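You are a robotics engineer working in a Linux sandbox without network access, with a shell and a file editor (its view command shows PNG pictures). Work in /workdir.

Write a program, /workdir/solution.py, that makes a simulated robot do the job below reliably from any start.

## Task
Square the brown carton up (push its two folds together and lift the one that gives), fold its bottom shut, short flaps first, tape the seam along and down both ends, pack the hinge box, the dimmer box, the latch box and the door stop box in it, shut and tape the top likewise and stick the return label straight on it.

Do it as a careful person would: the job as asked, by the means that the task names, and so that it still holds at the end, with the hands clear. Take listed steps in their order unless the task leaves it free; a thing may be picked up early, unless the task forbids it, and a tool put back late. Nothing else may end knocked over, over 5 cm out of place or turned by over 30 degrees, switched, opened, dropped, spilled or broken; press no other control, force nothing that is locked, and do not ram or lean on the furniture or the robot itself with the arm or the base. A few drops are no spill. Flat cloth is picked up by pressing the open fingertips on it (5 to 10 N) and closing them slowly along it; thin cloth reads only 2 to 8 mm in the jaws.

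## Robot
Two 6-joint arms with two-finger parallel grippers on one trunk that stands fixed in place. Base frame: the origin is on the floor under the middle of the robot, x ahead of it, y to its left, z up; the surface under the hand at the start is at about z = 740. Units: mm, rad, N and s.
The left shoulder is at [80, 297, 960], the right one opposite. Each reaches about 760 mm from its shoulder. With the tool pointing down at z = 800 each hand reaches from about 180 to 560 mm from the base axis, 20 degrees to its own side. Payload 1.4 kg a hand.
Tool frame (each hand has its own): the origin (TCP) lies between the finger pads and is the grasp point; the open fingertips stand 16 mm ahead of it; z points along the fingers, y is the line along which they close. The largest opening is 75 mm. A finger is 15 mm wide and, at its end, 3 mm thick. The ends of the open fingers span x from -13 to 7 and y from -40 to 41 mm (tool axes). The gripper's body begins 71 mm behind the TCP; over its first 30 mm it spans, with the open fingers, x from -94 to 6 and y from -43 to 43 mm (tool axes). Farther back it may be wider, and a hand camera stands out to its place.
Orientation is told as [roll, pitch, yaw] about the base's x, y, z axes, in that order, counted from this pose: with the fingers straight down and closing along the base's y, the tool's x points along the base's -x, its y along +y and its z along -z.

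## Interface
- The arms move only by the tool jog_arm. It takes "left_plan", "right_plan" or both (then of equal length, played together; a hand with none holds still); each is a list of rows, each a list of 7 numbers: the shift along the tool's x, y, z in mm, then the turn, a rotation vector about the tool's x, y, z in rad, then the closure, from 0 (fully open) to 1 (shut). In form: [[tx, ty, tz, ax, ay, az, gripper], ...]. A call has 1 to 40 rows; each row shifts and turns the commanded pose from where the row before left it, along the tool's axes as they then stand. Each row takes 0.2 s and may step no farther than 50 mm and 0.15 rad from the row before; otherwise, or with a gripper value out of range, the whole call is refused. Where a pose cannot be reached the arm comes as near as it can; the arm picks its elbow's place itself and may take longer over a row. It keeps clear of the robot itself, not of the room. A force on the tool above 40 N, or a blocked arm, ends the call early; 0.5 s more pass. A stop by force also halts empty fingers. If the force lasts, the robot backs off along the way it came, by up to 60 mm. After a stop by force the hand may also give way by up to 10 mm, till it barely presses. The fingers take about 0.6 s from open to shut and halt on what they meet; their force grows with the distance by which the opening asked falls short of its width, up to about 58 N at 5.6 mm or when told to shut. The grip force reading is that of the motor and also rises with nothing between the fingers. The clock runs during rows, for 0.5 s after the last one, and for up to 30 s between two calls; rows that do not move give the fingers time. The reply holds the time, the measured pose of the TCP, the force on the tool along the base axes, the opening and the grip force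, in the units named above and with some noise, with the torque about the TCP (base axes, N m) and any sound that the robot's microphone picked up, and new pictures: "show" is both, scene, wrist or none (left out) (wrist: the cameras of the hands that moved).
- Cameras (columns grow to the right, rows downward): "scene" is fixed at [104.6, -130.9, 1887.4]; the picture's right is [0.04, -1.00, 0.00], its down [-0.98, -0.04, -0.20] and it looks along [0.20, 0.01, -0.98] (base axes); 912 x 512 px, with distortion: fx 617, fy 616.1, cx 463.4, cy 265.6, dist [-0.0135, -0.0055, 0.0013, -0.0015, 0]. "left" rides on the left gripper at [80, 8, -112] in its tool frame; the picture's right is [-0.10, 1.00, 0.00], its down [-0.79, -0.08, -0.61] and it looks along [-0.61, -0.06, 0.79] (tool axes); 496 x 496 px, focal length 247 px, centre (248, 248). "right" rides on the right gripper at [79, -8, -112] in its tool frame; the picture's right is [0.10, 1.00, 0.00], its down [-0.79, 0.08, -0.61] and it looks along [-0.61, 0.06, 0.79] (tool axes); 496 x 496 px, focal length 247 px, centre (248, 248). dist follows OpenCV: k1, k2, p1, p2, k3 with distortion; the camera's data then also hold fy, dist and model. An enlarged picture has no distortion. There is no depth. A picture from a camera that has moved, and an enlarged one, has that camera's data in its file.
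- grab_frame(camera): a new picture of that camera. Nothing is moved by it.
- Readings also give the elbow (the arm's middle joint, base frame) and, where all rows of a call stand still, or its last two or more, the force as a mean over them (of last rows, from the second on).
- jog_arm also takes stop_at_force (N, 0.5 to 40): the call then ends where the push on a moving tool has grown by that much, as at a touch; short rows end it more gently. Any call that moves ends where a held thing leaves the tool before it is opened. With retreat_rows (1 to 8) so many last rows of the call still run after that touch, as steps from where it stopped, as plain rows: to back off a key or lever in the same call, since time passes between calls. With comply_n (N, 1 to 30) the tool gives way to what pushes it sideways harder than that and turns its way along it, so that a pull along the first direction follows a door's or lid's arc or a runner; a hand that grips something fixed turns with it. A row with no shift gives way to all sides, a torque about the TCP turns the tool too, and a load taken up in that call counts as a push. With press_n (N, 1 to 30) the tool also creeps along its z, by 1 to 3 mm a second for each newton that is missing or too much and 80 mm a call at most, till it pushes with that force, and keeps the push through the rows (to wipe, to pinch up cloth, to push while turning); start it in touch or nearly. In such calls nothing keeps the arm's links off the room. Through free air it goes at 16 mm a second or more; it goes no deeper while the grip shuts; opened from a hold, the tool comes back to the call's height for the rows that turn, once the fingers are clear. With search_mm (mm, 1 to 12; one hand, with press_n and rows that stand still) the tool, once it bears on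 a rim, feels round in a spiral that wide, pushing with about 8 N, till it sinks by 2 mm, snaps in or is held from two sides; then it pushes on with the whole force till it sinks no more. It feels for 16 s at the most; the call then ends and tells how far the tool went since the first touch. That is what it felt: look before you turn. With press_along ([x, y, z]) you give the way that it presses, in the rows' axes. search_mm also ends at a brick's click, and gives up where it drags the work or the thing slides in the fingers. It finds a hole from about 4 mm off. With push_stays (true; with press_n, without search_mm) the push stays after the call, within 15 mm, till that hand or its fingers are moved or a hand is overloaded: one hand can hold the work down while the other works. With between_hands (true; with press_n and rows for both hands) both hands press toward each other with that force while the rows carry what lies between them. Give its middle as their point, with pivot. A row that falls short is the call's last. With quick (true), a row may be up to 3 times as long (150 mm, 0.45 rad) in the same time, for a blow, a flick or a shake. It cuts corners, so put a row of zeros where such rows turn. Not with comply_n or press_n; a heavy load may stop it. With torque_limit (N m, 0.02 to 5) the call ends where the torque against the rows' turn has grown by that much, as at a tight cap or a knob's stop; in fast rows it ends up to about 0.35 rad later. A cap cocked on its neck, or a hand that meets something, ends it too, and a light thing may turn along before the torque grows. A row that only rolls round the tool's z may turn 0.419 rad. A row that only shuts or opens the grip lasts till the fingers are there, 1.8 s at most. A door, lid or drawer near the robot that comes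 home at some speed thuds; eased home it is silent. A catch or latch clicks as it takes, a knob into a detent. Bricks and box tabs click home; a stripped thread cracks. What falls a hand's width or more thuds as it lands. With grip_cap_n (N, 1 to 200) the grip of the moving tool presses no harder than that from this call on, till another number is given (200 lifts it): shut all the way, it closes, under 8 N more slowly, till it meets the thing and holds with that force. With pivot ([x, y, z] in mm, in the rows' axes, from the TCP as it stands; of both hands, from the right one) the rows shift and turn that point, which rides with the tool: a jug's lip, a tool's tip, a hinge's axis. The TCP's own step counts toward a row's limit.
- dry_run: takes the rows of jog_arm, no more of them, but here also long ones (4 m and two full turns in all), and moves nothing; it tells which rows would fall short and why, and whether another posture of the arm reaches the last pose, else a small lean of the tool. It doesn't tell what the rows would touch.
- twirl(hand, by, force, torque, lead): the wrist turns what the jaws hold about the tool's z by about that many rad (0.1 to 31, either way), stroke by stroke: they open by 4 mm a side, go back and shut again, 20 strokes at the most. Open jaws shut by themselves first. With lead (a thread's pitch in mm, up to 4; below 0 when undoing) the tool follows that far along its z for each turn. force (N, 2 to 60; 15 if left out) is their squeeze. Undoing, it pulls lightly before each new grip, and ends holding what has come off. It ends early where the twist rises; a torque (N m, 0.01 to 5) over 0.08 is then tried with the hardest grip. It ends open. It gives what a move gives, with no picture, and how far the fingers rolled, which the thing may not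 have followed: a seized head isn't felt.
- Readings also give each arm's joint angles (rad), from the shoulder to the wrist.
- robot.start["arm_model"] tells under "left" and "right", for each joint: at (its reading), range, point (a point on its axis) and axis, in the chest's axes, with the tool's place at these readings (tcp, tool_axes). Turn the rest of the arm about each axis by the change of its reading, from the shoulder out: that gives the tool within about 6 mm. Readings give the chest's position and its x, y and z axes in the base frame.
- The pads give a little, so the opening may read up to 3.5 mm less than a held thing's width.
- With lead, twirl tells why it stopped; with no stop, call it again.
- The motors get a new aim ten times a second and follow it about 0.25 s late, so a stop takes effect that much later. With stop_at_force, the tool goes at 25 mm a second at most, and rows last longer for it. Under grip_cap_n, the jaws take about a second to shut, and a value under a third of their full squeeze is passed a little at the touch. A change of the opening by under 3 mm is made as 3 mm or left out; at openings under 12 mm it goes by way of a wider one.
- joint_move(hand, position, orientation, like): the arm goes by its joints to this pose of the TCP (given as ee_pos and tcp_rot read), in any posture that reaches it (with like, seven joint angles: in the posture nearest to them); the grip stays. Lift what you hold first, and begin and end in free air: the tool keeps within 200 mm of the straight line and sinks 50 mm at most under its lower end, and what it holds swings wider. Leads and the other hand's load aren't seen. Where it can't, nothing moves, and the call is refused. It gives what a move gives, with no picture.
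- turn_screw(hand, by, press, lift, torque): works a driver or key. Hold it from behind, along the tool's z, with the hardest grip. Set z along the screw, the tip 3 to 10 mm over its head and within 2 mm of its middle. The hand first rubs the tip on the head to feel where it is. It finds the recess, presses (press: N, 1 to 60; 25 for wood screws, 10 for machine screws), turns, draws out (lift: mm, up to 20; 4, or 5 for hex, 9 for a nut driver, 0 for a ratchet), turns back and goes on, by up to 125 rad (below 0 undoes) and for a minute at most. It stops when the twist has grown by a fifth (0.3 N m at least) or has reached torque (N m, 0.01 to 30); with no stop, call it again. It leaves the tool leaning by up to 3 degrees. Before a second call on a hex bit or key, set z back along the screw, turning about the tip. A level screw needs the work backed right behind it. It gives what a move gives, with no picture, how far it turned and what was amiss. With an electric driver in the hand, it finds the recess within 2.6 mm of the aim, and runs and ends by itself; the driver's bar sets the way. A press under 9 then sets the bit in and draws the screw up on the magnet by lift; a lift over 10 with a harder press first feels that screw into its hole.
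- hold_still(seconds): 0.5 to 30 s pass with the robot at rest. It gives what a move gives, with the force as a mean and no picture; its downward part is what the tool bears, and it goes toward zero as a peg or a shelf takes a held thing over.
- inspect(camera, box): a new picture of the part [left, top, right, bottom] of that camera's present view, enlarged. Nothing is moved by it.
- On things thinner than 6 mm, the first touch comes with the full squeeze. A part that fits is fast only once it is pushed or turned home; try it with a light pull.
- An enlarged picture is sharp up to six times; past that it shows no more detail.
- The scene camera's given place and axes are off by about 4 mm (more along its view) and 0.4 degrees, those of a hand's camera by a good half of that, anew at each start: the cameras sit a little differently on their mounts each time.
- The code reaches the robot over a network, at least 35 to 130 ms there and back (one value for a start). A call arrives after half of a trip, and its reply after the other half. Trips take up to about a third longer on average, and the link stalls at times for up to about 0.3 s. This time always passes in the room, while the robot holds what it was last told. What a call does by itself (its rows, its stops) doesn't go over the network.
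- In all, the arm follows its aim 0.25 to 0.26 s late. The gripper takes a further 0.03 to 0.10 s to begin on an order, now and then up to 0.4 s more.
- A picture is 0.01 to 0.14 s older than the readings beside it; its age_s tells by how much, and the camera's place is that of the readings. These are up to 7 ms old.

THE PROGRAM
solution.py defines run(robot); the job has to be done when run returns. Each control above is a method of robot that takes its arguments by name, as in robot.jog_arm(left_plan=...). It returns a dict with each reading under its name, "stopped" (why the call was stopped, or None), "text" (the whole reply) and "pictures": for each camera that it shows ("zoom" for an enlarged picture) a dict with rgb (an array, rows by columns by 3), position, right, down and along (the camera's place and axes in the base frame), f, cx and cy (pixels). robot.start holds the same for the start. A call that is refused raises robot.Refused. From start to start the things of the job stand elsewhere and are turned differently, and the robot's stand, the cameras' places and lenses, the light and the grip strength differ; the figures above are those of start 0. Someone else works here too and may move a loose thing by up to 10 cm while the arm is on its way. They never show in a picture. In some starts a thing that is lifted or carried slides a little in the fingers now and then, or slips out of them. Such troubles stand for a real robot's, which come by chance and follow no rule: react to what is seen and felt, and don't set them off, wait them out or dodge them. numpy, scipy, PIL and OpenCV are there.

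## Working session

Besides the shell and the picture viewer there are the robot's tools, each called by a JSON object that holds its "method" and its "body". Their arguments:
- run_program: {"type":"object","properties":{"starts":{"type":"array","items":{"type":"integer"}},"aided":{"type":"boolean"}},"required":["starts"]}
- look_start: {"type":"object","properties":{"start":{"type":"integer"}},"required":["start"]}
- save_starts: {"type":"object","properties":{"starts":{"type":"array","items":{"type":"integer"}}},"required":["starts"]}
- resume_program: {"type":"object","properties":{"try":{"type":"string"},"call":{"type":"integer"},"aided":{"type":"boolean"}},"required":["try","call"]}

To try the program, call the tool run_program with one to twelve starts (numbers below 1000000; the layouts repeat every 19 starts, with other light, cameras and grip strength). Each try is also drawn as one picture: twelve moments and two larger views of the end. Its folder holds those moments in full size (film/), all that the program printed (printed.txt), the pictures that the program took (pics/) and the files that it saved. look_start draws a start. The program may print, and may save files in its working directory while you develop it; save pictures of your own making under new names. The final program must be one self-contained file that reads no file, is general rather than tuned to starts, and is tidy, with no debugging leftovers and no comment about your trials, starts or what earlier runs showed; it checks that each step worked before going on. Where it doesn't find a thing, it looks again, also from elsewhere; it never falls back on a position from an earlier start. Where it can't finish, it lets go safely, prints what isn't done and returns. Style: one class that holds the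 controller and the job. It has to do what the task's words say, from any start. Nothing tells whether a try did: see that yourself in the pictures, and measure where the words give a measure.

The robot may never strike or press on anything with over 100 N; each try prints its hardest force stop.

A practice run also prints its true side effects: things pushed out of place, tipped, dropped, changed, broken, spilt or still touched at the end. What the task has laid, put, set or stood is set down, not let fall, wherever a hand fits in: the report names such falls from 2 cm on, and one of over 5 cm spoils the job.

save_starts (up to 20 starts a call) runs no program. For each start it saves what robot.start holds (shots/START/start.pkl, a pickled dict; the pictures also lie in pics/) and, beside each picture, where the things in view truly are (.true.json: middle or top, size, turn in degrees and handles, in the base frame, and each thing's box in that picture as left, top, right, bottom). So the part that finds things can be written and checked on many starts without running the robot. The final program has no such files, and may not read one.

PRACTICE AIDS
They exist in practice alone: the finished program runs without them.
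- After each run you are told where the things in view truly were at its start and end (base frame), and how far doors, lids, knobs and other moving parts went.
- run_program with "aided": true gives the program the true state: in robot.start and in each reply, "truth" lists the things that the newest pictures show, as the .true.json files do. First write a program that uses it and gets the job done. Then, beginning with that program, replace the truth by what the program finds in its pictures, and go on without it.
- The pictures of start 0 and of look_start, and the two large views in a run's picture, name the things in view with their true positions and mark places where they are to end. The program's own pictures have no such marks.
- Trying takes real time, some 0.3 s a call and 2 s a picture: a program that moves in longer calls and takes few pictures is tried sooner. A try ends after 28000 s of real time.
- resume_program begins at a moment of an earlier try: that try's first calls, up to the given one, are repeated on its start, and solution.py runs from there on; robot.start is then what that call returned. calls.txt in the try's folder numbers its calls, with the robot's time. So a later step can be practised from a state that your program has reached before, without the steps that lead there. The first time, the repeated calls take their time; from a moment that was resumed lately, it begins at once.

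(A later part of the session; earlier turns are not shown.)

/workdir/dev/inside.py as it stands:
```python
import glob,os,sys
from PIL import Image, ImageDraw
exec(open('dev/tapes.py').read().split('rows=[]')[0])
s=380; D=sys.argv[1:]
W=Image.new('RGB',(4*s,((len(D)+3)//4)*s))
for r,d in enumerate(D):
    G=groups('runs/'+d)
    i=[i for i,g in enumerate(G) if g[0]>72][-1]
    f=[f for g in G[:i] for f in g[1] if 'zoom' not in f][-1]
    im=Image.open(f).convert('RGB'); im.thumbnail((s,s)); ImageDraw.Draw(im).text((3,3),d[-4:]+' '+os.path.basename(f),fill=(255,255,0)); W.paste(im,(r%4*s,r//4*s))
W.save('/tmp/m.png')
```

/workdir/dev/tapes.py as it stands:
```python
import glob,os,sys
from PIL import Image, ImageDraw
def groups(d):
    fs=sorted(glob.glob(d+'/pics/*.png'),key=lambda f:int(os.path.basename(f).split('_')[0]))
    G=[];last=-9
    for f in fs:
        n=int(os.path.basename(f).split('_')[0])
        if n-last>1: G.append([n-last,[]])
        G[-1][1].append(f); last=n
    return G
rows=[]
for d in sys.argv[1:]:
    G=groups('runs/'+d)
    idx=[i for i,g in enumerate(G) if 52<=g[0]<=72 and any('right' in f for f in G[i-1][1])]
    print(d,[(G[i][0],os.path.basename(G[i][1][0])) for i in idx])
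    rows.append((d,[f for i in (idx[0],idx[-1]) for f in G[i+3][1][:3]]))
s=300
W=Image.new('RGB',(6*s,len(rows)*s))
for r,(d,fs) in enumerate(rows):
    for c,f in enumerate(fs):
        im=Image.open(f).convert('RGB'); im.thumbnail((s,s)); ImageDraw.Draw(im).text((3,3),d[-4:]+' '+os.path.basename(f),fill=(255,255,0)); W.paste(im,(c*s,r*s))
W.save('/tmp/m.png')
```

{"method": "run_program", "body": {"starts": [1019,1020,1021,1022,1023,1024,1082,1026,1027,1028]}}

```text
start 1019: the program ran to its end; ended at 1100 s after 854 calls; force stops 0; side effects: none; picture: runs/119_start1019/film.png
truly, at the start (base frame, mm): brown carton middle [405.0, 134.0, 742.0], turned -94.0 degrees; hinge box middle [249.0, 319.0, 754.0], turned -92.0 degrees; brown carton inside top [360.0, 137.0, 828.0], turned -94.0 degrees; dimmer box middle [339.0, 334.0, 759.0], turned -106.0 degrees; latch box middle [455.0, 304.0, 756.0], turned -171.0 degrees; door stop box middle [622.0, 338.0, 757.0], turned 82.0 degrees; return label middle [547.0, -427.0, 815.0], turned -80.0 degrees; brown carton back bottom flap middle [300.0, -29.0, 752.0], turned to 0.0 degrees (shut 90.0, open 0.0); brown carton back wall middle [393.0, -36.0, 752.0], turned to 178.0 degrees (shut 90.0, open 0.0); brown carton front bottom flap middle [311.0, 140.0, 742.0], turned to 0.0 degrees (shut 90.0, open 0.0); brown carton left bottom flap middle [318.0, 175.0, 749.0], turned to 0.0 degrees (shut 90.0, open 0.0); brown carton back top flap middle [487.0, -42.0, 752.0], turned to 0.0 degrees (shut 90.0, open 0.0); brown carton left wall middle [407.0, 169.0, 749.0], turned to 2.0 degrees (shut 90.0, open 0.0); brown carton left top flap middle [497.0, 163.0, 749.0], turned to 0.0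 degrees (shut 90.0, open 0.0); brown carton front top flap middle [499.0, 127.0, 742.0], turned to 0.0 degrees (shut 90.0, open 0.0); red tape gun middle [473.0, -257.0, 769.0], turned -1.0 degrees
truly, at the end (base frame, mm): brown carton middle [437.0, 67.0, 792.0], turned 7.0 degrees; return label middle [455.0, -65.0, 845.0], turned -83.0 degrees; brown carton back top flap middle [455.0, -62.0, 843.0], turned to 90.2 degrees (shut 90.0, open 0.0); brown carton left top flap middle [370.0, -28.0, 839.0], turned to 89.9 degrees (shut 90.0, open 0.0); brown carton back wall middle [460.0, -105.0, 792.0], turned to 90.8 degrees (shut 90.0, open 0.0); red tape gun middle [482.0, -258.0, 769.0], turned 0.0 degrees; brown carton front top flap middle [442.0, 24.0, 843.0], turned to 90.2 degrees (shut 90.0, open 0.0); brown carton left wall middle [327.0, -34.0, 792.0], turned to 89.2 degrees (shut 90.0, open 0.0); brown carton right top flap middle [526.0, -10.0, 839.0], turned to 89.9 degrees (shut 90.0, open 0.0); brown carton left bottom flap middle [370.0, -28.0, 745.0], turned to 89.7 degrees (shut 90.0, open 0.0); label feeder middle [573.0, -422.0, 777.0], turned -80.0 degrees; brown carton right wall middle [569.0, -4.0, 792.0], turned to 89.2 degrees (shut 90.0, open 0.0)
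truly, parts that move: brown carton back bottom flap turns from 90 (shut) to 0 (open) degrees: 0 at the start, -21.6 to 90.3 on the way, 90 at the end; brown carton back wall turns from 90 (shut) to 0 (open) degrees: 178 at the start, 45 to 178 on the way, 90.8 at the end; brown carton front bottom flap turns from 90 (shut) to 0 (open) degrees: 0 at the start, -24 to 90.3 on the way, 90 at the end; brown carton left bottom flap turns from 90 (shut) to 0 (open) degrees: 0 at the start, -0.5 to 136.7 on the way, 89.7 at the end; brown carton back top flap turns from 90 (shut) to 0 (open) degrees: 0 at the start, -17.4 to 90.3 on the way, 90.2 at the end; brown carton left wall turns from 90 (shut) to 0 (open) degrees: 2 at the start, 2 to 135 on the way, 89.2 at the end; brown carton left top flap turns from 90 (shut) to 0 (open) degrees: 0 at the start, -0.7 to 127 on the way, 89.9 at the end; brown carton front top flap turns from 90 (shut) to 0 (open) degrees: 0 at the start, -17.2 to 90.3 on the way, 90.2 at the end
The carton is packed, taped and labelled.

start 1020: the program ran to its end; ended at 1102 s after 859 calls; force stops 0; side effects: none; picture: runs/119_start1020/film.png
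truly, at the start (base frame, mm): brown carton middle [424.0, 59.0, 742.0], turned -86.0 degrees; hinge box middle [300.0, 309.0, 754.0], turned 86.0 degrees; brown carton inside top [380.0, 56.0, 828.0], turned -86.0 degrees; dimmer box middle [612.0, 132.0, 759.0], turned 130.0 degrees; latch box middle [483.0, 252.0, 756.0], turned 34.0 degrees; door stop box middle [603.0, 367.0, 757.0], turned 108.0 degrees; return label middle [563.0, -457.0, 815.0], turned -86.0 degrees; brown carton back bottom flap middle [343.0, -118.0, 752.0], turned to 0.0 degrees (shut 90.0, open 0.0); brown carton front bottom flap middle [330.0, 52.0, 742.0], turned to 0.0 degrees (shut 90.0, open 0.0); brown carton right bottom flap middle [350.0, -152.0, 745.0], turned to -0.0 degrees (shut 90.0, open 0.0); brown carton left bottom flap middle [332.0, 87.0, 749.0], turned to 0.0 degrees (shut 90.0, open 0.0); brown carton back wall middle [437.0, -111.0, 752.0], turned to 178.0 degrees (shut 90.0, open 0.0); brown carton right wall middle [439.0, -146.0, 745.0], turned to 2.0 degrees (shut 90.0, open 0.0); brown carton left wall middle [421.0, 94.0, 749.0], turned to 2.0 degrees (shut 90.0, open 0.0); brown carton back top flap middle [530.0, -104.0, 752.0], turned to 0.0 degrees (shut 90.0, open 0.0); brown carton front top flap middle [518.0, 66.0, 742.0], turned to 0.0 degrees (shut 90.0, open 0.0)
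truly, at the end (base frame, mm): brown carton middle [442.0, 66.0, 792.0], turned 7.0 degrees; dimmer box middle [393.0, 9.0, 766.0], turned 6.0 degrees; return label middle [458.0, -65.0, 845.0], turned -83.0 degrees; brown carton left top flap middle [374.0, -29.0, 839.0], turned to 90.0 degrees (shut 90.0, open 0.0); brown carton back top flap middle [458.0, -64.0, 843.0], turned to 90.2 degrees (shut 90.0, open 0.0); brown carton left wall middle [331.0, -35.0, 792.0], turned to 89.2 degrees (shut 90.0, open 0.0); brown carton back wall middle [463.0, -107.0, 792.0], turned to 90.8 degrees (shut 90.0, open 0.0); brown carton front top flap middle [447.0, 23.0, 843.0], turned to 90.2 degrees (shut 90.0, open 0.0); brown carton right top flap middle [531.0, -12.0, 839.0], turned to 90.0 degrees (shut 90.0, open 0.0); red tape gun middle [476.0, -330.0, 769.0], turned 6.0 degrees; brown carton right wall middle [574.0, -7.0, 792.0], turned to 89.2 degrees (shut 90.0, open 0.0)
truly, parts that move: brown carton back bottom flap turns from 90 (shut) to 0 (open) degrees: 0 at the start, -18 to 90.3 on the way, 90 at the end; brown carton front bottom flap turns from 90 (shut) to 0 (open) degrees: 0 at the start, -24.6 to 90.3 on the way, 90 at the end; brown carton right bottom flap turns from 90 (shut) to 0 (open) degrees: -0 at the start, -0.4 to 133.5 on the way, 89.7 at the end; brown carton left bottom flap turns from 90 (shut) to 0 (open) degrees: 0 at the start, -0.3 to 139 on the way, 89.7 at the end; brown carton back wall turns from 90 (shut) to 0 (open) degrees: 178 at the start, 45 to 178 on the way, 90.8 at the end; brown carton right wall turns from 90 (shut) to 0 (open) degrees: 2 at the start, 2 to 135 on the way, 89.2 at the end; brown carton left wall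 turns from 90 (shut) to 0 (open) degrees: 2 at the start, 2 to 135 on the way, 89.2 at the end; brown carton back top flap turns from 90 (shut) to 0 (open) degrees: 0 at the start, -17.1 to 90.3 on the way, 90.2 at the end
The carton is packed, taped and labelled.

start 1021: the program ran to its end; ended at 1090 s after 819 calls; force stops 0; side effects: none; picture: runs/119_start1021/film.png
truly, at the start (base frame, mm): brown carton middle [443.0, 131.0, 742.0], turned -82.0 degrees; hinge box middle [277.0, 312.0, 754.0], turned -115.0 degrees; brown carton inside top [399.0, 124.0, 828.0], turned -82.0 degrees; dimmer box middle [263.0, 446.0, 759.0], turned 176.0 degrees; latch box middle [388.0, 373.0, 756.0], turned 89.0 degrees; door stop box middle [538.0, 406.0, 757.0], turned 36.0 degrees; return label middle [380.0, -447.0, 815.0], turned -71.0 degrees; brown carton back bottom flap middle [375.0, -51.0, 752.0], turned to 0.0 degrees (shut 90.0, open 0.0); brown carton front bottom flap middle [350.0, 117.0, 742.0], turned to 0.0 degrees (shut 90.0, open 0.0); brown carton left bottom flap middle [349.0, 152.0, 749.0], turned to 0.0 degrees (shut 90.0, open 0.0); brown carton back wall middle [468.0, -37.0, 752.0], turned to 178.0 degrees (shut 90.0, open 0.0); brown carton left wall middle [438.0, 165.0, 749.0], turned to 2.0 degrees (shut 90.0, open 0.0); red tape gun middle [402.0, -263.0, 769.0], turned -3.0 degrees; brown carton back top flap middle [561.0, -24.0, 752.0], turned to 0.0 degrees (shut 90.0, open 0.0); brown carton front top flap middle [536.0, 144.0, 742.0], turned to 0.0 degrees (shut 90.0, open 0.0); brown carton left top flap middle [527.0, 179.0, 749.0], turned to 0.0 degrees (shut 90.0, open 0.0)
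truly, at the end (base frame, mm): brown carton middle [433.0, 81.0, 792.0], turned 9.0 degrees; return label middle [454.0, -47.0, 845.0], turned -81.0 degrees; red tape gun middle [408.0, -263.0, 769.0], turned -3.0 degrees; brown carton back top flap middle [456.0, -47.0, 843.0], turned to 90.2 degrees (shut 90.0, open 0.0); brown carton left top flap middle [370.0, -16.0, 839.0], turned to 90.0 degrees (shut 90.0, open 0.0); brown carton back wall middle [463.0, -90.0, 792.0], turned to 90.8 degrees (shut 90.0, open 0.0); brown carton front top flap middle [440.0, 38.0, 843.0], turned to 90.2 degrees (shut 90.0, open 0.0); brown carton left wall middle [328.0, -24.0, 792.0], turned to 89.2 degrees (shut 90.0, open 0.0); label feeder middle [405.0, -439.0, 777.0], turned -71.0 degrees; brown carton right top flap middle [526.0, 7.0, 839.0], turned to 90.0 degrees (shut 90.0, open 0.0); brown carton left bottom flap middle [370.0, -16.0, 745.0], turned to 89.7 degrees (shut 90.0, open 0.0); brown carton right wall middle [568.0, 15.0, 792.0], turned to 89.2 degrees (shut 90.0, open 0.0)
truly, parts that move: brown carton back bottom flap turns from 90 (shut) to 0 (open) degrees: 0 at the start, -17.5 to 90.3 on the way, 90 at the end; brown carton front bottom flap turns from 90 (shut) to 0 (open) degrees: 0 at the start, -23.8 to 90.3 on the way, 90 at the end; brown carton left bottom flap turns from 90 (shut) to 0 (open) degrees: 0 at the start, 0 to 139.6 on the way, 89.7 at the end; brown carton back wall turns from 90 (shut) to 0 (open) degrees: 178 at the start, 45 to 178 on the way, 90.8 at the end; brown carton left wall turns from 90 (shut) to 0 (open) degrees: 2 at the start, 2 to 135 on the way, 89.2 at the end; brown carton back top flap turns from 90 (shut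) to 0 (open) degrees: 0 at the start, -16.3 to 90.3 on the way, 90.2 at the end; brown carton front top flap turns from 90 (shut) to 0 (open) degrees: 0 at the start, -17.7 to 90.3 on the way, 90.2 at the end; brown carton left top flap turns from 90 (shut) to 0 (open) degrees: 0 at the start, -0.6 to 126.9 on the way, 90 at the end
The carton is packed, taped and labelled.

start 1022: the program ran to its end; ended at 1142 s after 842 calls; force stops 0; side effects: none; picture: runs/119_start1022/film.png
truly, at the start (base frame, mm): brown carton middle [506.0, 145.0, 742.0], turned -90.0 degrees; hinge box middle [397.0, 365.0, 754.0], turned -91.0 degrees; brown carton inside top [461.0, 145.0, 828.0], turned -90.0 degrees; dimmer box middle [484.0, 365.0, 759.0], turned -92.0 degrees; latch box middle [571.0, 364.0, 756.0], turned -88.0 degrees; door stop box middle [715.0, 397.0, 757.0], turned 93.0 degrees; return label middle [604.0, -381.0, 815.0], turned -90.0 degrees; brown carton back bottom flap middle [411.0, -25.0, 752.0], turned to 0.0 degrees (shut 90.0, open 0.0); brown carton front bottom flap middle [412.0, 145.0, 742.0], turned to 0.0 degrees (shut 90.0, open 0.0); brown carton back wall middle [505.0, -25.0, 752.0], turned to 178.0 degrees (shut 90.0, open 0.0); brown carton left bottom flap middle [416.0, 180.0, 749.0], turned to 0.0 degrees (shut 90.0, open 0.0); brown carton left wall middle [506.0, 180.0, 749.0], turned to 2.0 degrees (shut 90.0, open 0.0); brown carton back top flap middle [599.0, -26.0, 752.0], turned to 0.0 degrees (shut 90.0, open 0.0); red tape gun middle [523.0, -246.0, 769.0], turned 2.0 degrees; brown carton front top flap middle [600.0, 144.0, 742.0], turned to 0.0 degrees (shut 90.0, open 0.0); brown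 carton left top flap middle [596.0, 179.0, 749.0], turned to 0.0 degrees (shut 90.0, open 0.0)
truly, at the end (base frame, mm): brown carton middle [478.0, 67.0, 792.0], turned 6.0 degrees; return label middle [492.0, -60.0, 845.0], turned -84.0 degrees; brown carton back top flap middle [493.0, -63.0, 843.0], turned to 90.2 degrees (shut 90.0, open 0.0); brown carton left top flap middle [409.0, -27.0, 839.0], turned to 90.0 degrees (shut 90.0, open 0.0); brown carton back wall middle [497.0, -106.0, 792.0], turned to 90.8 degrees (shut 90.0, open 0.0); brown carton left wall middle [366.0, -32.0, 792.0], turned to 89.2 degrees (shut 90.0, open 0.0); red tape gun middle [527.0, -246.0, 769.0], turned 2.0 degrees; brown carton front top flap middle [482.0, 24.0, 843.0], turned to 90.2 degrees (shut 90.0, open 0.0); brown carton left bottom flap middle [409.0, -27.0, 745.0], turned to 89.7 degrees (shut 90.0, open 0.0); brown carton back bottom flap middle [493.0, -63.0, 742.0], turned to 90.0 degrees (shut 90.0, open 0.0); brown carton right top flap middle [566.0, -12.0, 839.0], turned to 90.0 degrees (shut 90.0, open 0.0); label feeder middle [629.0, -381.0, 777.0], turned -90.0 degrees; brown carton right wall middle [609.0, -8.0, 792.0], turned to 89.2 degrees (shut 90.0, open 0.0)
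truly, parts that move: brown carton back bottom flap turns from 90 (shut) to 0 (open) degrees: 0 at the start, -17.6 to 90.3 on the way, 90 at the end; brown carton front bottom flap turns from 90 (shut) to 0 (open) degrees: 0 at the start, -23.7 to 90.3 on the way, 90 at the end; brown carton back wall turns from 90 (shut) to 0 (open) degrees: 178 at the start, 45 to 178 on the way, 90.8 at the end; brown carton left bottom flap turns from 90 (shut) to 0 (open) degrees: 0 at the start, -0.1 to 142.8 on the way, 89.7 at the end; brown carton left wall turns from 90 (shut) to 0 (open) degrees: 2 at the start, 2 to 135 on the way, 89.2 at the end; brown carton back top flap turns from 90 (shut) to 0 (open) degrees: 0 at the start, -22.2 to 90.3 on the way, 90.2 at the end; brown carton front top flap turns from 90 (shut) to 0 (open) degrees: 0 at the start, -11.3 to 90.3 on the way, 90.2 at the end; brown carton left top flap turns from 90 (shut) to 0 (open) degrees: 0 at the start, -1 to 131.3 on the way, 90 at the end
The carton is packed, taped and labelled.

start 1023: the program ran to its end; ended at 1097 s after 816 calls; force stops 0; side effects: none; picture: runs/119_start1023/film.png
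truly, at the start (base frame, mm): brown carton middle [418.0, 138.0, 742.0], turned -84.0 degrees; hinge box middle [262.0, 372.0, 754.0], turned -76.0 degrees; brown carton inside top [374.0, 134.0, 828.0], turned -84.0 degrees; dimmer box middle [367.0, 340.0, 759.0], turned -88.0 degrees; latch box middle [456.0, 361.0, 756.0], turned -104.0 degrees; door stop box middle [537.0, 331.0, 757.0], turned 77.0 degrees; return label middle [325.0, -447.0, 815.0], turned -115.0 degrees; brown carton back bottom flap middle [342.0, -40.0, 752.0], turned to 0.0 degrees (shut 90.0, open 0.0); brown carton back wall middle [435.0, -31.0, 752.0], turned to 178.0 degrees (shut 90.0, open 0.0); brown carton front bottom flap middle [325.0, 129.0, 742.0], turned to 0.0 degrees (shut 90.0, open 0.0); brown carton left bottom flap middle [325.0, 164.0, 749.0], turned to 0.0 degrees (shut 90.0, open 0.0); brown carton left wall middle [415.0, 173.0, 749.0], turned to 2.0 degrees (shut 90.0, open 0.0); brown carton back top flap middle [529.0, -22.0, 752.0], turned to 0.0 degrees (shut 90.0, open 0.0); red tape gun middle [405.0, -279.0, 769.0], turned -11.0 degrees; brown carton left top flap middle [504.0, 182.0, 749.0], turned to 0.0 degrees (shut 90.0, open 0.0); brown carton front top flap middle [512.0, 148.0, 742.0], turned to 0.0 degrees (shut 90.0, open 0.0)
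truly, at the end (base frame, mm): brown carton middle [448.0, 64.0, 792.0], turned 7.0 degrees; return label middle [465.0, -64.0, 845.0], turned -83.0 degrees; red tape gun middle [413.0, -279.0, 769.0], turned -11.0 degrees; brown carton back top flap middle [466.0, -65.0, 843.0], turned to 90.2 degrees (shut 90.0, open 0.0); brown carton left top flap middle [382.0, -31.0, 839.0], turned to 89.9 degrees (shut 90.0, open 0.0); brown carton back wall middle [472.0, -108.0, 792.0], turned to 90.8 degrees (shut 90.0, open 0.0); brown carton left wall middle [339.0, -37.0, 792.0], turned to 89.2 degrees (shut 90.0, open 0.0); brown carton front top flap middle [453.0, 21.0, 843.0], turned to 90.2 degrees (shut 90.0, open 0.0); label feeder middle [348.0, -458.0, 777.0], turned -115.0 degrees; brown carton right top flap middle [538.0, -12.0, 839.0], turned to 89.9 degrees (shut 90.0, open 0.0); brown carton left bottom flap middle [382.0, -31.0, 745.0], turned to 89.7 degrees (shut 90.0, open 0.0); brown carton right wall middle [581.0, -7.0, 792.0], turned to 89.2 degrees (shut 90.0, open 0.0)
truly, parts that move: brown carton back bottom flap turns from 90 (shut) to 0 (open) degrees: 0 at the start, -18.1 to 90.3 on the way, 90 at the end; brown carton back wall turns from 90 (shut) to 0 (open) degrees: 178 at the start, 45 to 178 on the way, 90.8 at the end; brown carton front bottom flap turns from 90 (shut) to 0 (open) degrees: 0 at the start, -23.5 to 90.3 on the way, 90 at the end; brown carton left bottom flap turns from 90 (shut) to 0 (open) degrees: 0 at the start, -0.1 to 137.7 on the way, 89.7 at the end; brown carton left wall turns from 90 (shut) to 0 (open) degrees: 2 at the start, 2 to 135 on the way, 89.2 at the end; brown carton back top flap turns from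 90 (shut) to 0 (open) degrees: 0 at the start, -17.2 to 90.3 on the way, 90.2 at the end; brown carton left top flap turns from 90 (shut) to 0 (open) degrees: 0 at the start, -0.8 to 124.3 on the way, 89.9 at the end; brown carton front top flap turns from 90 (shut) to 0 (open) degrees: 0 at the start, -15.9 to 90.3 on the way, 90.2 at the end
While moving the tape gun, the right arm was stopped on its way.
The carton is packed, taped and labelled.

start 1024: the program ran to its end; ended at 1156 s after 884 calls; force stops 0; side effects: none; picture: runs/119_start1024/film.png
truly, at the start (base frame, mm): brown carton middle [451.0, 72.0, 742.0], turned -82.0 degrees; hinge box middle [363.0, 297.0, 754.0], turned 87.0 degrees; brown carton inside top [407.0, 65.0, 828.0], turned -82.0 degrees; dimmer box middle [372.0, 443.0, 759.0], turned 97.0 degrees; latch box middle [559.0, 368.0, 756.0], turned 10.0 degrees; door stop box middle [738.0, 332.0, 757.0], turned -80.0 degrees; return label middle [535.0, -480.0, 815.0], turned -90.0 degrees; red tape gun middle [432.0, -291.0, 769.0], turned 4.0 degrees; label feeder middle [561.0, -480.0, 777.0], turned -90.0 degrees; brown carton right bottom flap middle [391.0, -144.0, 745.0], turned to -0.0 degrees (shut 90.0, open 0.0); brown carton back bottom flap middle [382.0, -110.0, 752.0], turned to 0.0 degrees (shut 90.0, open 0.0); brown carton back wall middle [475.0, -97.0, 752.0], turned to 178.0 degrees (shut 90.0, open 0.0)
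truly, at the end (base frame, mm): brown carton middle [439.0, 50.0, 792.0], turned 4.0 degrees; return label middle [450.0, -80.0, 845.0], turned -86.0 degrees; red tape gun middle [441.0, -293.0, 769.0], turned 4.0 degrees; brown carton left top flap middle [368.0, -41.0, 839.0], turned to 90.0 degrees (shut 90.0, open 0.0); brown carton back top flap middle [451.0, -80.0, 843.0], turned to 90.2 degrees (shut 90.0, open 0.0); brown carton back wall middle [454.0, -123.0, 792.0], turned to 90.8 degrees (shut 90.0, open 0.0); brown carton front top flap middle [442.0, 7.0, 843.0], turned to 90.2 degrees (shut 90.0, open 0.0); brown carton left wall middle [325.0, -45.0, 792.0], turned to 89.2 degrees (shut 90.0, open 0.0); brown carton left bottom flap middle [368.0, -41.0, 745.0], turned to 89.7 degrees (shut 90.0, open 0.0); brown carton right top flap middle [525.0, -31.0, 839.0], turned to 90.0 degrees (shut 90.0, open 0.0); label feeder middle [561.0, -480.0, 777.0], turned -90.0 degrees; brown carton right wall middle [568.0, -28.0, 792.0], turned to 89.2 degrees (shut 90.0, open 0.0)
truly, parts that move: brown carton right bottom flap turns from 90 (shut) to 0 (open) degrees: -0 at the start, -0.5 to 131.6 on the way, 89.7 at the end; brown carton back bottom flap turns from 90 (shut) to 0 (open) degrees: 0 at the start, -18.4 to 90.3 on the way, 90 at the end; brown carton back wall turns from 90 (shut) to 0 (open) degrees: 178 at the start, 45 to 178 on the way, 90.8 at the end; brown carton left wall turns from 90 (shut) to 0 (open) degrees: 2 at the start, 2 to 135 on the way, 89.2 at the end; brown carton left bottom flap turns from 90 (shut) to 0 (open) degrees: 0 at the start, 0 to 140.3 on the way, 89.7 at the end; brown carton left top flap turns from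 90 (shut) to 0 (open) degrees: 0 at the start, -0.5 to 129.5 on the way, 90 at the end; brown carton front bottom flap turns from 90 (shut) to 0 (open) degrees: 0 at the start, -23.8 to 90.3 on the way, 90 at the end; brown carton right top flap turns from 90 (shut) to 0 (open) degrees: -0 at the start, -2.3 to 128 on the way, 90 at the end
While squaring the carton up, the folds did not give.
While packing, the door stop box slipped out.
The carton is packed, taped and labelled.

start 1082: the program ran to its end; ended at 1417 s after 1009 calls; force stops 0; side effects: none; picture: runs/119_start1082/film.png
truly, at the start (base frame, mm): brown carton middle [276.0, -171.0, 742.0], turned -133.0 degrees; hinge box middle [347.0, 65.0, 754.0], turned -134.0 degrees; brown carton inside top [243.0, -140.0, 828.0], turned -133.0 degrees; dimmer box middle [461.0, -278.0, 759.0], turned -146.0 degrees; latch box middle [417.0, 6.0, 756.0], turned -101.0 degrees; door stop box middle [578.0, -145.0, 757.0], turned 43.0 degrees; return label middle [-12.0, -621.0, 815.0], turned -133.0 degrees; brown carton left top flap middle [365.0, -207.0, 749.0], turned to 0.0 degrees (shut 90.0, open 0.0); brown carton front top flap middle [344.0, -235.0, 742.0], turned to 0.0 degrees (shut 90.0, open 0.0); leaflet middle [475.0, -476.0, 873.0], turned -133.0 degrees; brown carton back top flap middle [228.0, -359.0, 752.0], turned to 0.0 degrees (shut 90.0, open 0.0); brown carton left wall middle [300.0, -145.0, 749.0], turned to 2.0 degrees (shut 90.0, open 0.0); brown carton back wall middle [159.0, -295.0, 752.0], turned to 178.0 degrees (shut 90.0, open 0.0); brown carton left bottom flap middle [235.0, -84.0, 749.0], turned to 0.0 degrees (shut 90.0, open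 0.0); brown carton front bottom flap middle [208.0, -107.0, 742.0], turned to 0.0 degrees (shut 90.0, open 0.0); brown carton back bottom flap middle [91.0, -230.0, 752.0], turned to 0.0 degrees (shut 90.0, open 0.0)
truly, at the end (base frame, mm): brown carton middle [433.0, 78.0, 792.0], turned 9.0 degrees; dimmer box middle [385.0, 21.0, 766.0], turned 7.0 degrees; return label middle [454.0, -49.0, 845.0], turned -81.0 degrees; brown carton back top flap middle [455.0, -51.0, 843.0], turned to 90.2 degrees (shut 90.0, open 0.0); brown carton left top flap middle [369.0, -19.0, 839.0], turned to 90.0 degrees (shut 90.0, open 0.0); brown carton back wall middle [461.0, -93.0, 792.0], turned to 90.8 degrees (shut 90.0, open 0.0); brown carton left wall middle [327.0, -26.0, 792.0], turned to 89.2 degrees (shut 90.0, open 0.0); leaflet middle [476.0, -477.0, 873.0], turned -134.0 degrees; brown carton front top flap middle [439.0, 35.0, 843.0], turned to 90.2 degrees (shut 90.0, open 0.0); brown carton right top flap middle [525.0, 4.0, 839.0], turned to 90.0 degrees (shut 90.0, open 0.0); brown carton right wall middle [567.0, 11.0, 792.0], turned to 89.2 degrees (shut 90.0, open 0.0)
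truly, parts that move: brown carton left top flap turns from 90 (shut) to 0 (open) degrees: 0 at the start, -0.5 to 127.9 on the way, 90 at the end; brown carton front top flap turns from 90 (shut) to 0 (open) degrees: 0 at the start, -18.8 to 90.3 on the way, 90.2 at the end; brown carton back top flap turns from 90 (shut) to 0 (open) degrees: 0 at the start, -16 to 90.3 on the way, 90.2 at the end; brown carton left wall turns from 90 (shut) to 0 (open) degrees: 2 at the start, 2 to 135 on the way, 89.2 at the end; brown carton back wall turns from 90 (shut) to 0 (open) degrees: 178 at the start, 45 to 178 on the way, 90.8 at the end; brown carton left bottom flap turns from 90 (shut) to 0 (open) degrees: 0 at the start, 0 to 142.1 on the way, 89.7 at the end; brown carton front bottom flap turns from 90 (shut) to 0 (open) degrees: 0 at the start, -22.6 to 90.3 on the way, 90 at the end; brown carton back bottom flap turns from 90 (shut) to 0 (open) degrees: 0 at the start, -17.2 to 90.3 on the way, 90 at the end
While packing, the latch box slipped out.
The carton is packed, taped and labelled.

start 1026: the program ran to its end; ended at 1253 s after 923 calls; force stops 0; side effects: none; picture: runs/119_start1026/film.png
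truly, at the start (base frame, mm): brown carton middle [248.0, 116.0, 742.0], turned -84.0 degrees; hinge box middle [212.0, 306.0, 754.0], turned -147.0 degrees; brown carton inside top [204.0, 111.0, 828.0], turned -84.0 degrees; dimmer box middle [343.0, 360.0, 759.0], turned -47.0 degrees; latch box middle [533.0, 53.0, 756.0], turned 119.0 degrees; door stop box middle [477.0, 191.0, 757.0], turned -150.0 degrees; brown carton back wall middle [266.0, -53.0, 752.0], turned to 178.0 degrees (shut 90.0, open 0.0); brown carton back top flap middle [359.0, -44.0, 752.0], turned to 0.0 degrees (shut 90.0, open 0.0); brown carton back bottom flap middle [172.0, -63.0, 752.0], turned to 0.0 degrees (shut 90.0, open 0.0); brown carton front top flap middle [341.0, 125.0, 742.0], turned to 0.0 degrees (shut 90.0, open 0.0); brown carton left wall middle [244.0, 151.0, 749.0], turned to 2.0 degrees (shut 90.0, open 0.0); brown carton front bottom flap middle [155.0, 106.0, 742.0], turned to 0.0 degrees (shut 90.0, open 0.0); brown carton left top flap middle [334.0, 160.0, 749.0], turned to 0.0 degrees (shut 90.0, open 0.0); brown carton left bottom flap middle [155.0, 141.0, 749.0], turned to 0.0 degrees (shut 90.0, open 0.0); red tape gun middle [380.0, -359.0, 769.0], turned 3.0 degrees
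truly, at the end (base frame, mm): brown carton middle [451.0, 63.0, 792.0], turned 6.0 degrees; return label middle [464.0, -65.0, 845.0], turned -83.0 degrees; brown carton back top flap middle [467.0, -66.0, 843.0], turned to 90.2 degrees (shut 90.0, open 0.0); red tape gun middle [384.0, -360.0, 769.0], turned 3.0 degrees; brown carton left top flap middle [383.0, -31.0, 839.0], turned to 89.9 degrees (shut 90.0, open 0.0); brown carton back wall middle [472.0, -109.0, 792.0], turned to 90.8 degrees (shut 90.0, open 0.0); brown carton front top flap middle [455.0, 21.0, 843.0], turned to 90.2 degrees (shut 90.0, open 0.0); brown carton left wall middle [340.0, -36.0, 792.0], turned to 89.2 degrees (shut 90.0, open 0.0); brown carton right top flap middle [539.0, -15.0, 839.0], turned to 89.9 degrees (shut 90.0, open 0.0); brown carton left bottom flap middle [383.0, -31.0, 745.0], turned to 89.7 degrees (shut 90.0, open 0.0); label feeder middle [339.0, -535.0, 777.0], turned -67.0 degrees; brown carton right wall middle [582.0, -10.0, 792.0], turned to 89.2 degrees (shut 90.0, open 0.0)
truly, parts that move: brown carton back wall turns from 90 (shut) to 0 (open) degrees: 178 at the start, 45 to 178 on the way, 90.8 at the end; brown carton back top flap turns from 90 (shut) to 0 (open) degrees: 0 at the start, -16.7 to 90.3 on the way, 90.2 at the end; brown carton back bottom flap turns from 90 (shut) to 0 (open) degrees: 0 at the start, -22.8 to 90.3 on the way, 90 at the end; brown carton front top flap turns from 90 (shut) to 0 (open) degrees: 0 at the start, -17.6 to 90.3 on the way, 90.2 at the end; brown carton left wall turns from 90 (shut) to 0 (open) degrees: 2 at the start, 2 to 135 on the way, 89.2 at the end; brown carton front bottom flap turns from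 90 (shut) to 0 (open) degrees: 0 at the start, -23.6 to 90.3 on the way, 90 at the end; brown carton left top flap turns from 90 (shut) to 0 (open) degrees: 0 at the start, -0.2 to 126.9 on the way, 89.9 at the end; brown carton left bottom flap turns from 90 (shut) to 0 (open) degrees: 0 at the start, 0 to 136.5 on the way, 89.7 at the end
The carton is packed, taped and labelled.

start 1027: the program ran to its end; ended at 1084 s after 813 calls; force stops 0; side effects: none; picture: runs/119_start1027/film.png
truly, at the start (base frame, mm): brown carton middle [363.0, 109.0, 742.0], turned -73.0 degrees; hinge box middle [378.0, 297.0, 754.0], turned -175.0 degrees; brown carton inside top [320.0, 96.0, 828.0], turned -73.0 degrees; dimmer box middle [314.0, 411.0, 759.0], turned 138.0 degrees; latch box middle [612.0, 282.0, 756.0], turned -78.0 degrees; door stop box middle [457.0, 453.0, 757.0], turned -34.0 degrees; return label middle [436.0, -440.0, 815.0], turned -78.0 degrees; brown carton back bottom flap middle [322.0, -81.0, 752.0], turned to 0.0 degrees (shut 90.0, open 0.0); brown carton front bottom flap middle [273.0, 82.0, 742.0], turned to 0.0 degrees (shut 90.0, open 0.0); brown carton back wall middle [412.0, -54.0, 752.0], turned to 178.0 degrees (shut 90.0, open 0.0); brown carton left bottom flap middle [267.0, 117.0, 749.0], turned to 0.0 degrees (shut 90.0, open 0.0); brown carton left wall middle [353.0, 142.0, 749.0], turned to 2.0 degrees (shut 90.0, open 0.0); brown carton left top flap middle [439.0, 168.0, 749.0], turned to 0.0 degrees (shut 90.0, open 0.0); brown carton back top flap middle [502.0, -28.0, 752.0], turned to 0.0 degrees (shut 90.0, open 0.0); brown carton front top flap middle [453.0, 135.0, 742.0], turned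 to 0.0 degrees (shut 90.0, open 0.0); red tape gun middle [504.0, -230.0, 769.0], turned 4.0 degrees
truly, at the end (base frame, mm): brown carton middle [437.0, 74.0, 792.0], turned 7.0 degrees; return label middle [455.0, -55.0, 845.0], turned -82.0 degrees; brown carton back top flap middle [456.0, -55.0, 843.0], turned to 90.2 degrees (shut 90.0, open 0.0); brown carton left top flap middle [371.0, -22.0, 839.0], turned to 90.0 degrees (shut 90.0, open 0.0); brown carton back wall middle [461.0, -98.0, 792.0], turned to 90.8 degrees (shut 90.0, open 0.0); brown carton front top flap middle [442.0, 31.0, 843.0], turned to 90.2 degrees (shut 90.0, open 0.0); red tape gun middle [511.0, -230.0, 769.0], turned 4.0 degrees; brown carton left wall middle [328.0, -28.0, 792.0], turned to 89.2 degrees (shut 90.0, open 0.0); label feeder middle [462.0, -435.0, 777.0], turned -78.0 degrees; brown carton right top flap middle [527.0, -2.0, 839.0], turned to 90.0 degrees (shut 90.0, open 0.0); brown carton back bottom flap middle [456.0, -55.0, 742.0], turned to 90.0 degrees (shut 90.0, open 0.0); brown carton left bottom flap middle [371.0, -22.0, 745.0], turned to 89.7 degrees (shut 90.0, open 0.0); brown carton right wall middle [570.0, 4.0, 792.0], turned to 89.2 degrees (shut 90.0, open 0.0)
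truly, parts that move: brown carton back bottom flap turns from 90 (shut) to 0 (open) degrees: 0 at the start, -15.9 to 90.3 on the way, 90 at the end; brown carton front bottom flap turns from 90 (shut) to 0 (open) degrees: 0 at the start, -24 to 90.3 on the way, 90 at the end; brown carton back wall turns from 90 (shut) to 0 (open) degrees: 178 at the start, 45 to 178 on the way, 90.8 at the end; brown carton left bottom flap turns from 90 (shut) to 0 (open) degrees: 0 at the start, -0.1 to 139.8 on the way, 89.7 at the end; brown carton left wall turns from 90 (shut) to 0 (open) degrees: 2 at the start, 2 to 135 on the way, 89.2 at the end; brown carton left top flap turns from 90 (shut) to 0 (open) degrees: 0 at the start, -1.3 to 127 on the way, 90 at the end; brown carton back top flap turns from 90 (shut) to 0 (open) degrees: 0 at the start, -16.6 to 90.3 on the way, 90.2 at the end; brown carton front top flap turns from 90 (shut) to 0 (open) degrees: 0 at the start, -17.8 to 90.3 on the way, 90.2 at the end
The carton is packed, taped and labelled.

start 1028: the program ran to its end; ended at 1074 s after 808 calls; force stops 0; side effects: none; picture: runs/119_start1028/film.png
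truly, at the start (base frame, mm): hinge box middle [350.0, 395.0, 754.0], turned 94.0 degrees; brown carton inside top [479.0, 269.0, 828.0], turned -93.0 degrees; dimmer box middle [431.0, 543.0, 759.0], turned 0.0 degrees; latch box middle [686.0, 470.0, 756.0], turned -144.0 degrees; door stop box middle [557.0, 471.0, 757.0], turned -9.0 degrees; return label middle [524.0, -342.0, 815.0], turned -77.0 degrees; brown carton right bottom flap middle [424.0, 67.0, 745.0], turned to -0.0 degrees (shut 90.0, open 0.0); brown carton back bottom flap middle [421.0, 102.0, 752.0], turned to 0.0 degrees (shut 90.0, open 0.0); brown carton right wall middle [513.0, 62.0, 745.0], turned to 2.0 degrees (shut 90.0, open 0.0); brown carton back wall middle [515.0, 97.0, 752.0], turned to 178.0 degrees (shut 90.0, open 0.0); red tape gun middle [519.0, -145.0, 769.0], turned 7.0 degrees; brown carton front bottom flap middle [430.0, 272.0, 742.0], turned to 0.0 degrees (shut 90.0, open 0.0); brown carton left bottom flap middle [436.0, 307.0, 749.0], turned to 0.0 degrees (shut 90.0, open 0.0); brown carton back top flap middle [609.0, 93.0, 752.0], turned to 0.0 degrees (shut 90.0, open 0.0); brown carton left wall middle [526.0, 302.0, 749.0], turned to 2.0 degrees (shut 90.0, open 0.0)
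truly, at the end (base frame, mm): brown carton middle [435.0, 111.0, 792.0], turned 13.0 degrees; return label middle [466.0, -17.0, 845.0], turned -77.0 degrees; brown carton front top flap middle [444.0, 69.0, 843.0], turned to 90.2 degrees (shut 90.0, open 0.0); brown carton left top flap middle [378.0, 10.0, 839.0], turned to 89.9 degrees (shut 90.0, open 0.0); brown carton back top flap middle [466.0, -15.0, 843.0], turned to 90.2 degrees (shut 90.0, open 0.0); brown carton back wall middle [475.0, -58.0, 792.0], turned to 90.9 degrees (shut 90.0, open 0.0); brown carton left wall middle [336.0, 0.0, 792.0], turned to 89.1 degrees (shut 90.0, open 0.0); label feeder middle [549.0, -336.0, 777.0], turned -77.0 degrees; red tape gun middle [526.0, -144.0, 769.0], turned 7.0 degrees; brown carton left bottom flap middle [378.0, 10.0, 745.0], turned to 89.7 degrees (shut 90.0, open 0.0); brown carton right wall middle [574.0, 53.0, 792.0], turned to 89.1 degrees (shut 90.0, open 0.0)
truly, parts that move: brown carton right bottom flap turns from 90 (shut) to 0 (open) degrees: -0 at the start, -0.7 to 130.2 on the way, 89.7 at the end; brown carton back bottom flap turns from 90 (shut) to 0 (open) degrees: 0 at the start, -18.5 to 90.3 on the way, 90 at the end; brown carton right wall turns from 90 (shut) to 0 (open) degrees: 2 at the start, 2 to 135 on the way, 89.1 at the end; brown carton back wall turns from 90 (shut) to 0 (open) degrees: 178 at the start, 45 to 178 on the way, 90.9 at the end; brown carton front bottom flap turns from 90 (shut) to 0 (open) degrees: 0 at the start, -30.7 to 90.3 on the way, 90 at the end; brown carton left bottom flap turns from 90 (shut) to 0 (open) degrees: 0 at the start, 0 to 138.1 on the way, 89.7 at the end; brown carton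 back top flap turns from 90 (shut) to 0 (open) degrees: 0 at the start, -24.2 to 90.3 on the way, 90.2 at the end; brown carton left wall turns from 90 (shut) to 0 (open) degrees: 2 at the start, 2 to 135 on the way, 89.1 at the end
The carton is packed, taped and labelled.
```

```bash
cd /workdir && cmp solution.py dev/cand_119.py && echo same && ls runs | grep ^119_ && python3 dev/tapes.py 119_start1019 119_start1020 119_start1021 119_start1022 119_start1023 && cp /tmp/m.png /tmp/m1.png && python3 dev/tapes.py 119_start1024 119_start1082 119_start1026 119_start1027 119_start1028 && cp /tmp/m.png /tmp/m2.png && python3 dev/inside.py $(ls runs | grep ^119_) && cp /tmp/m.png /tmp/m3.png; cat runs/119_start1023/printed.txt
```

```text
same
119_start1019
119_start1020
119_start1021
119_start1022
119_start1023
119_start1024
119_start1026
119_start1027
119_start1028
119_start1082
119_start1019 [(58, '352_zoom.png'), (55, '795_zoom.png')]
119_start1020 [(57, '374_zoom.png'), (56, '801_zoom.png')]
119_start1021 [(57, '324_zoom.png'), (57, '761_zoom.png')]
119_start1022 [(58, '325_zoom.png'), (55, '784_zoom.png')]
119_start1023 [(57, '344_zoom.png'), (57, '756_zoom.png')]
119_start1024 [(57, '356_zoom.png'), (55, '825_zoom.png')]
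119_start1082 [(57, '526_zoom.png'), (55, '951_zoom.png')]
119_start1026 [(57, '437_zoom.png'), (55, '864_zoom.png')]
119_start1027 [(58, '326_zoom.png'), (55, '757_zoom.png')]
119_start1028 [(59, '327_zoom.png'), (55, '748_zoom.png')]
While moving the tape gun, the right arm was stopped on its way.
The carton is packed, taped and labelled.
```

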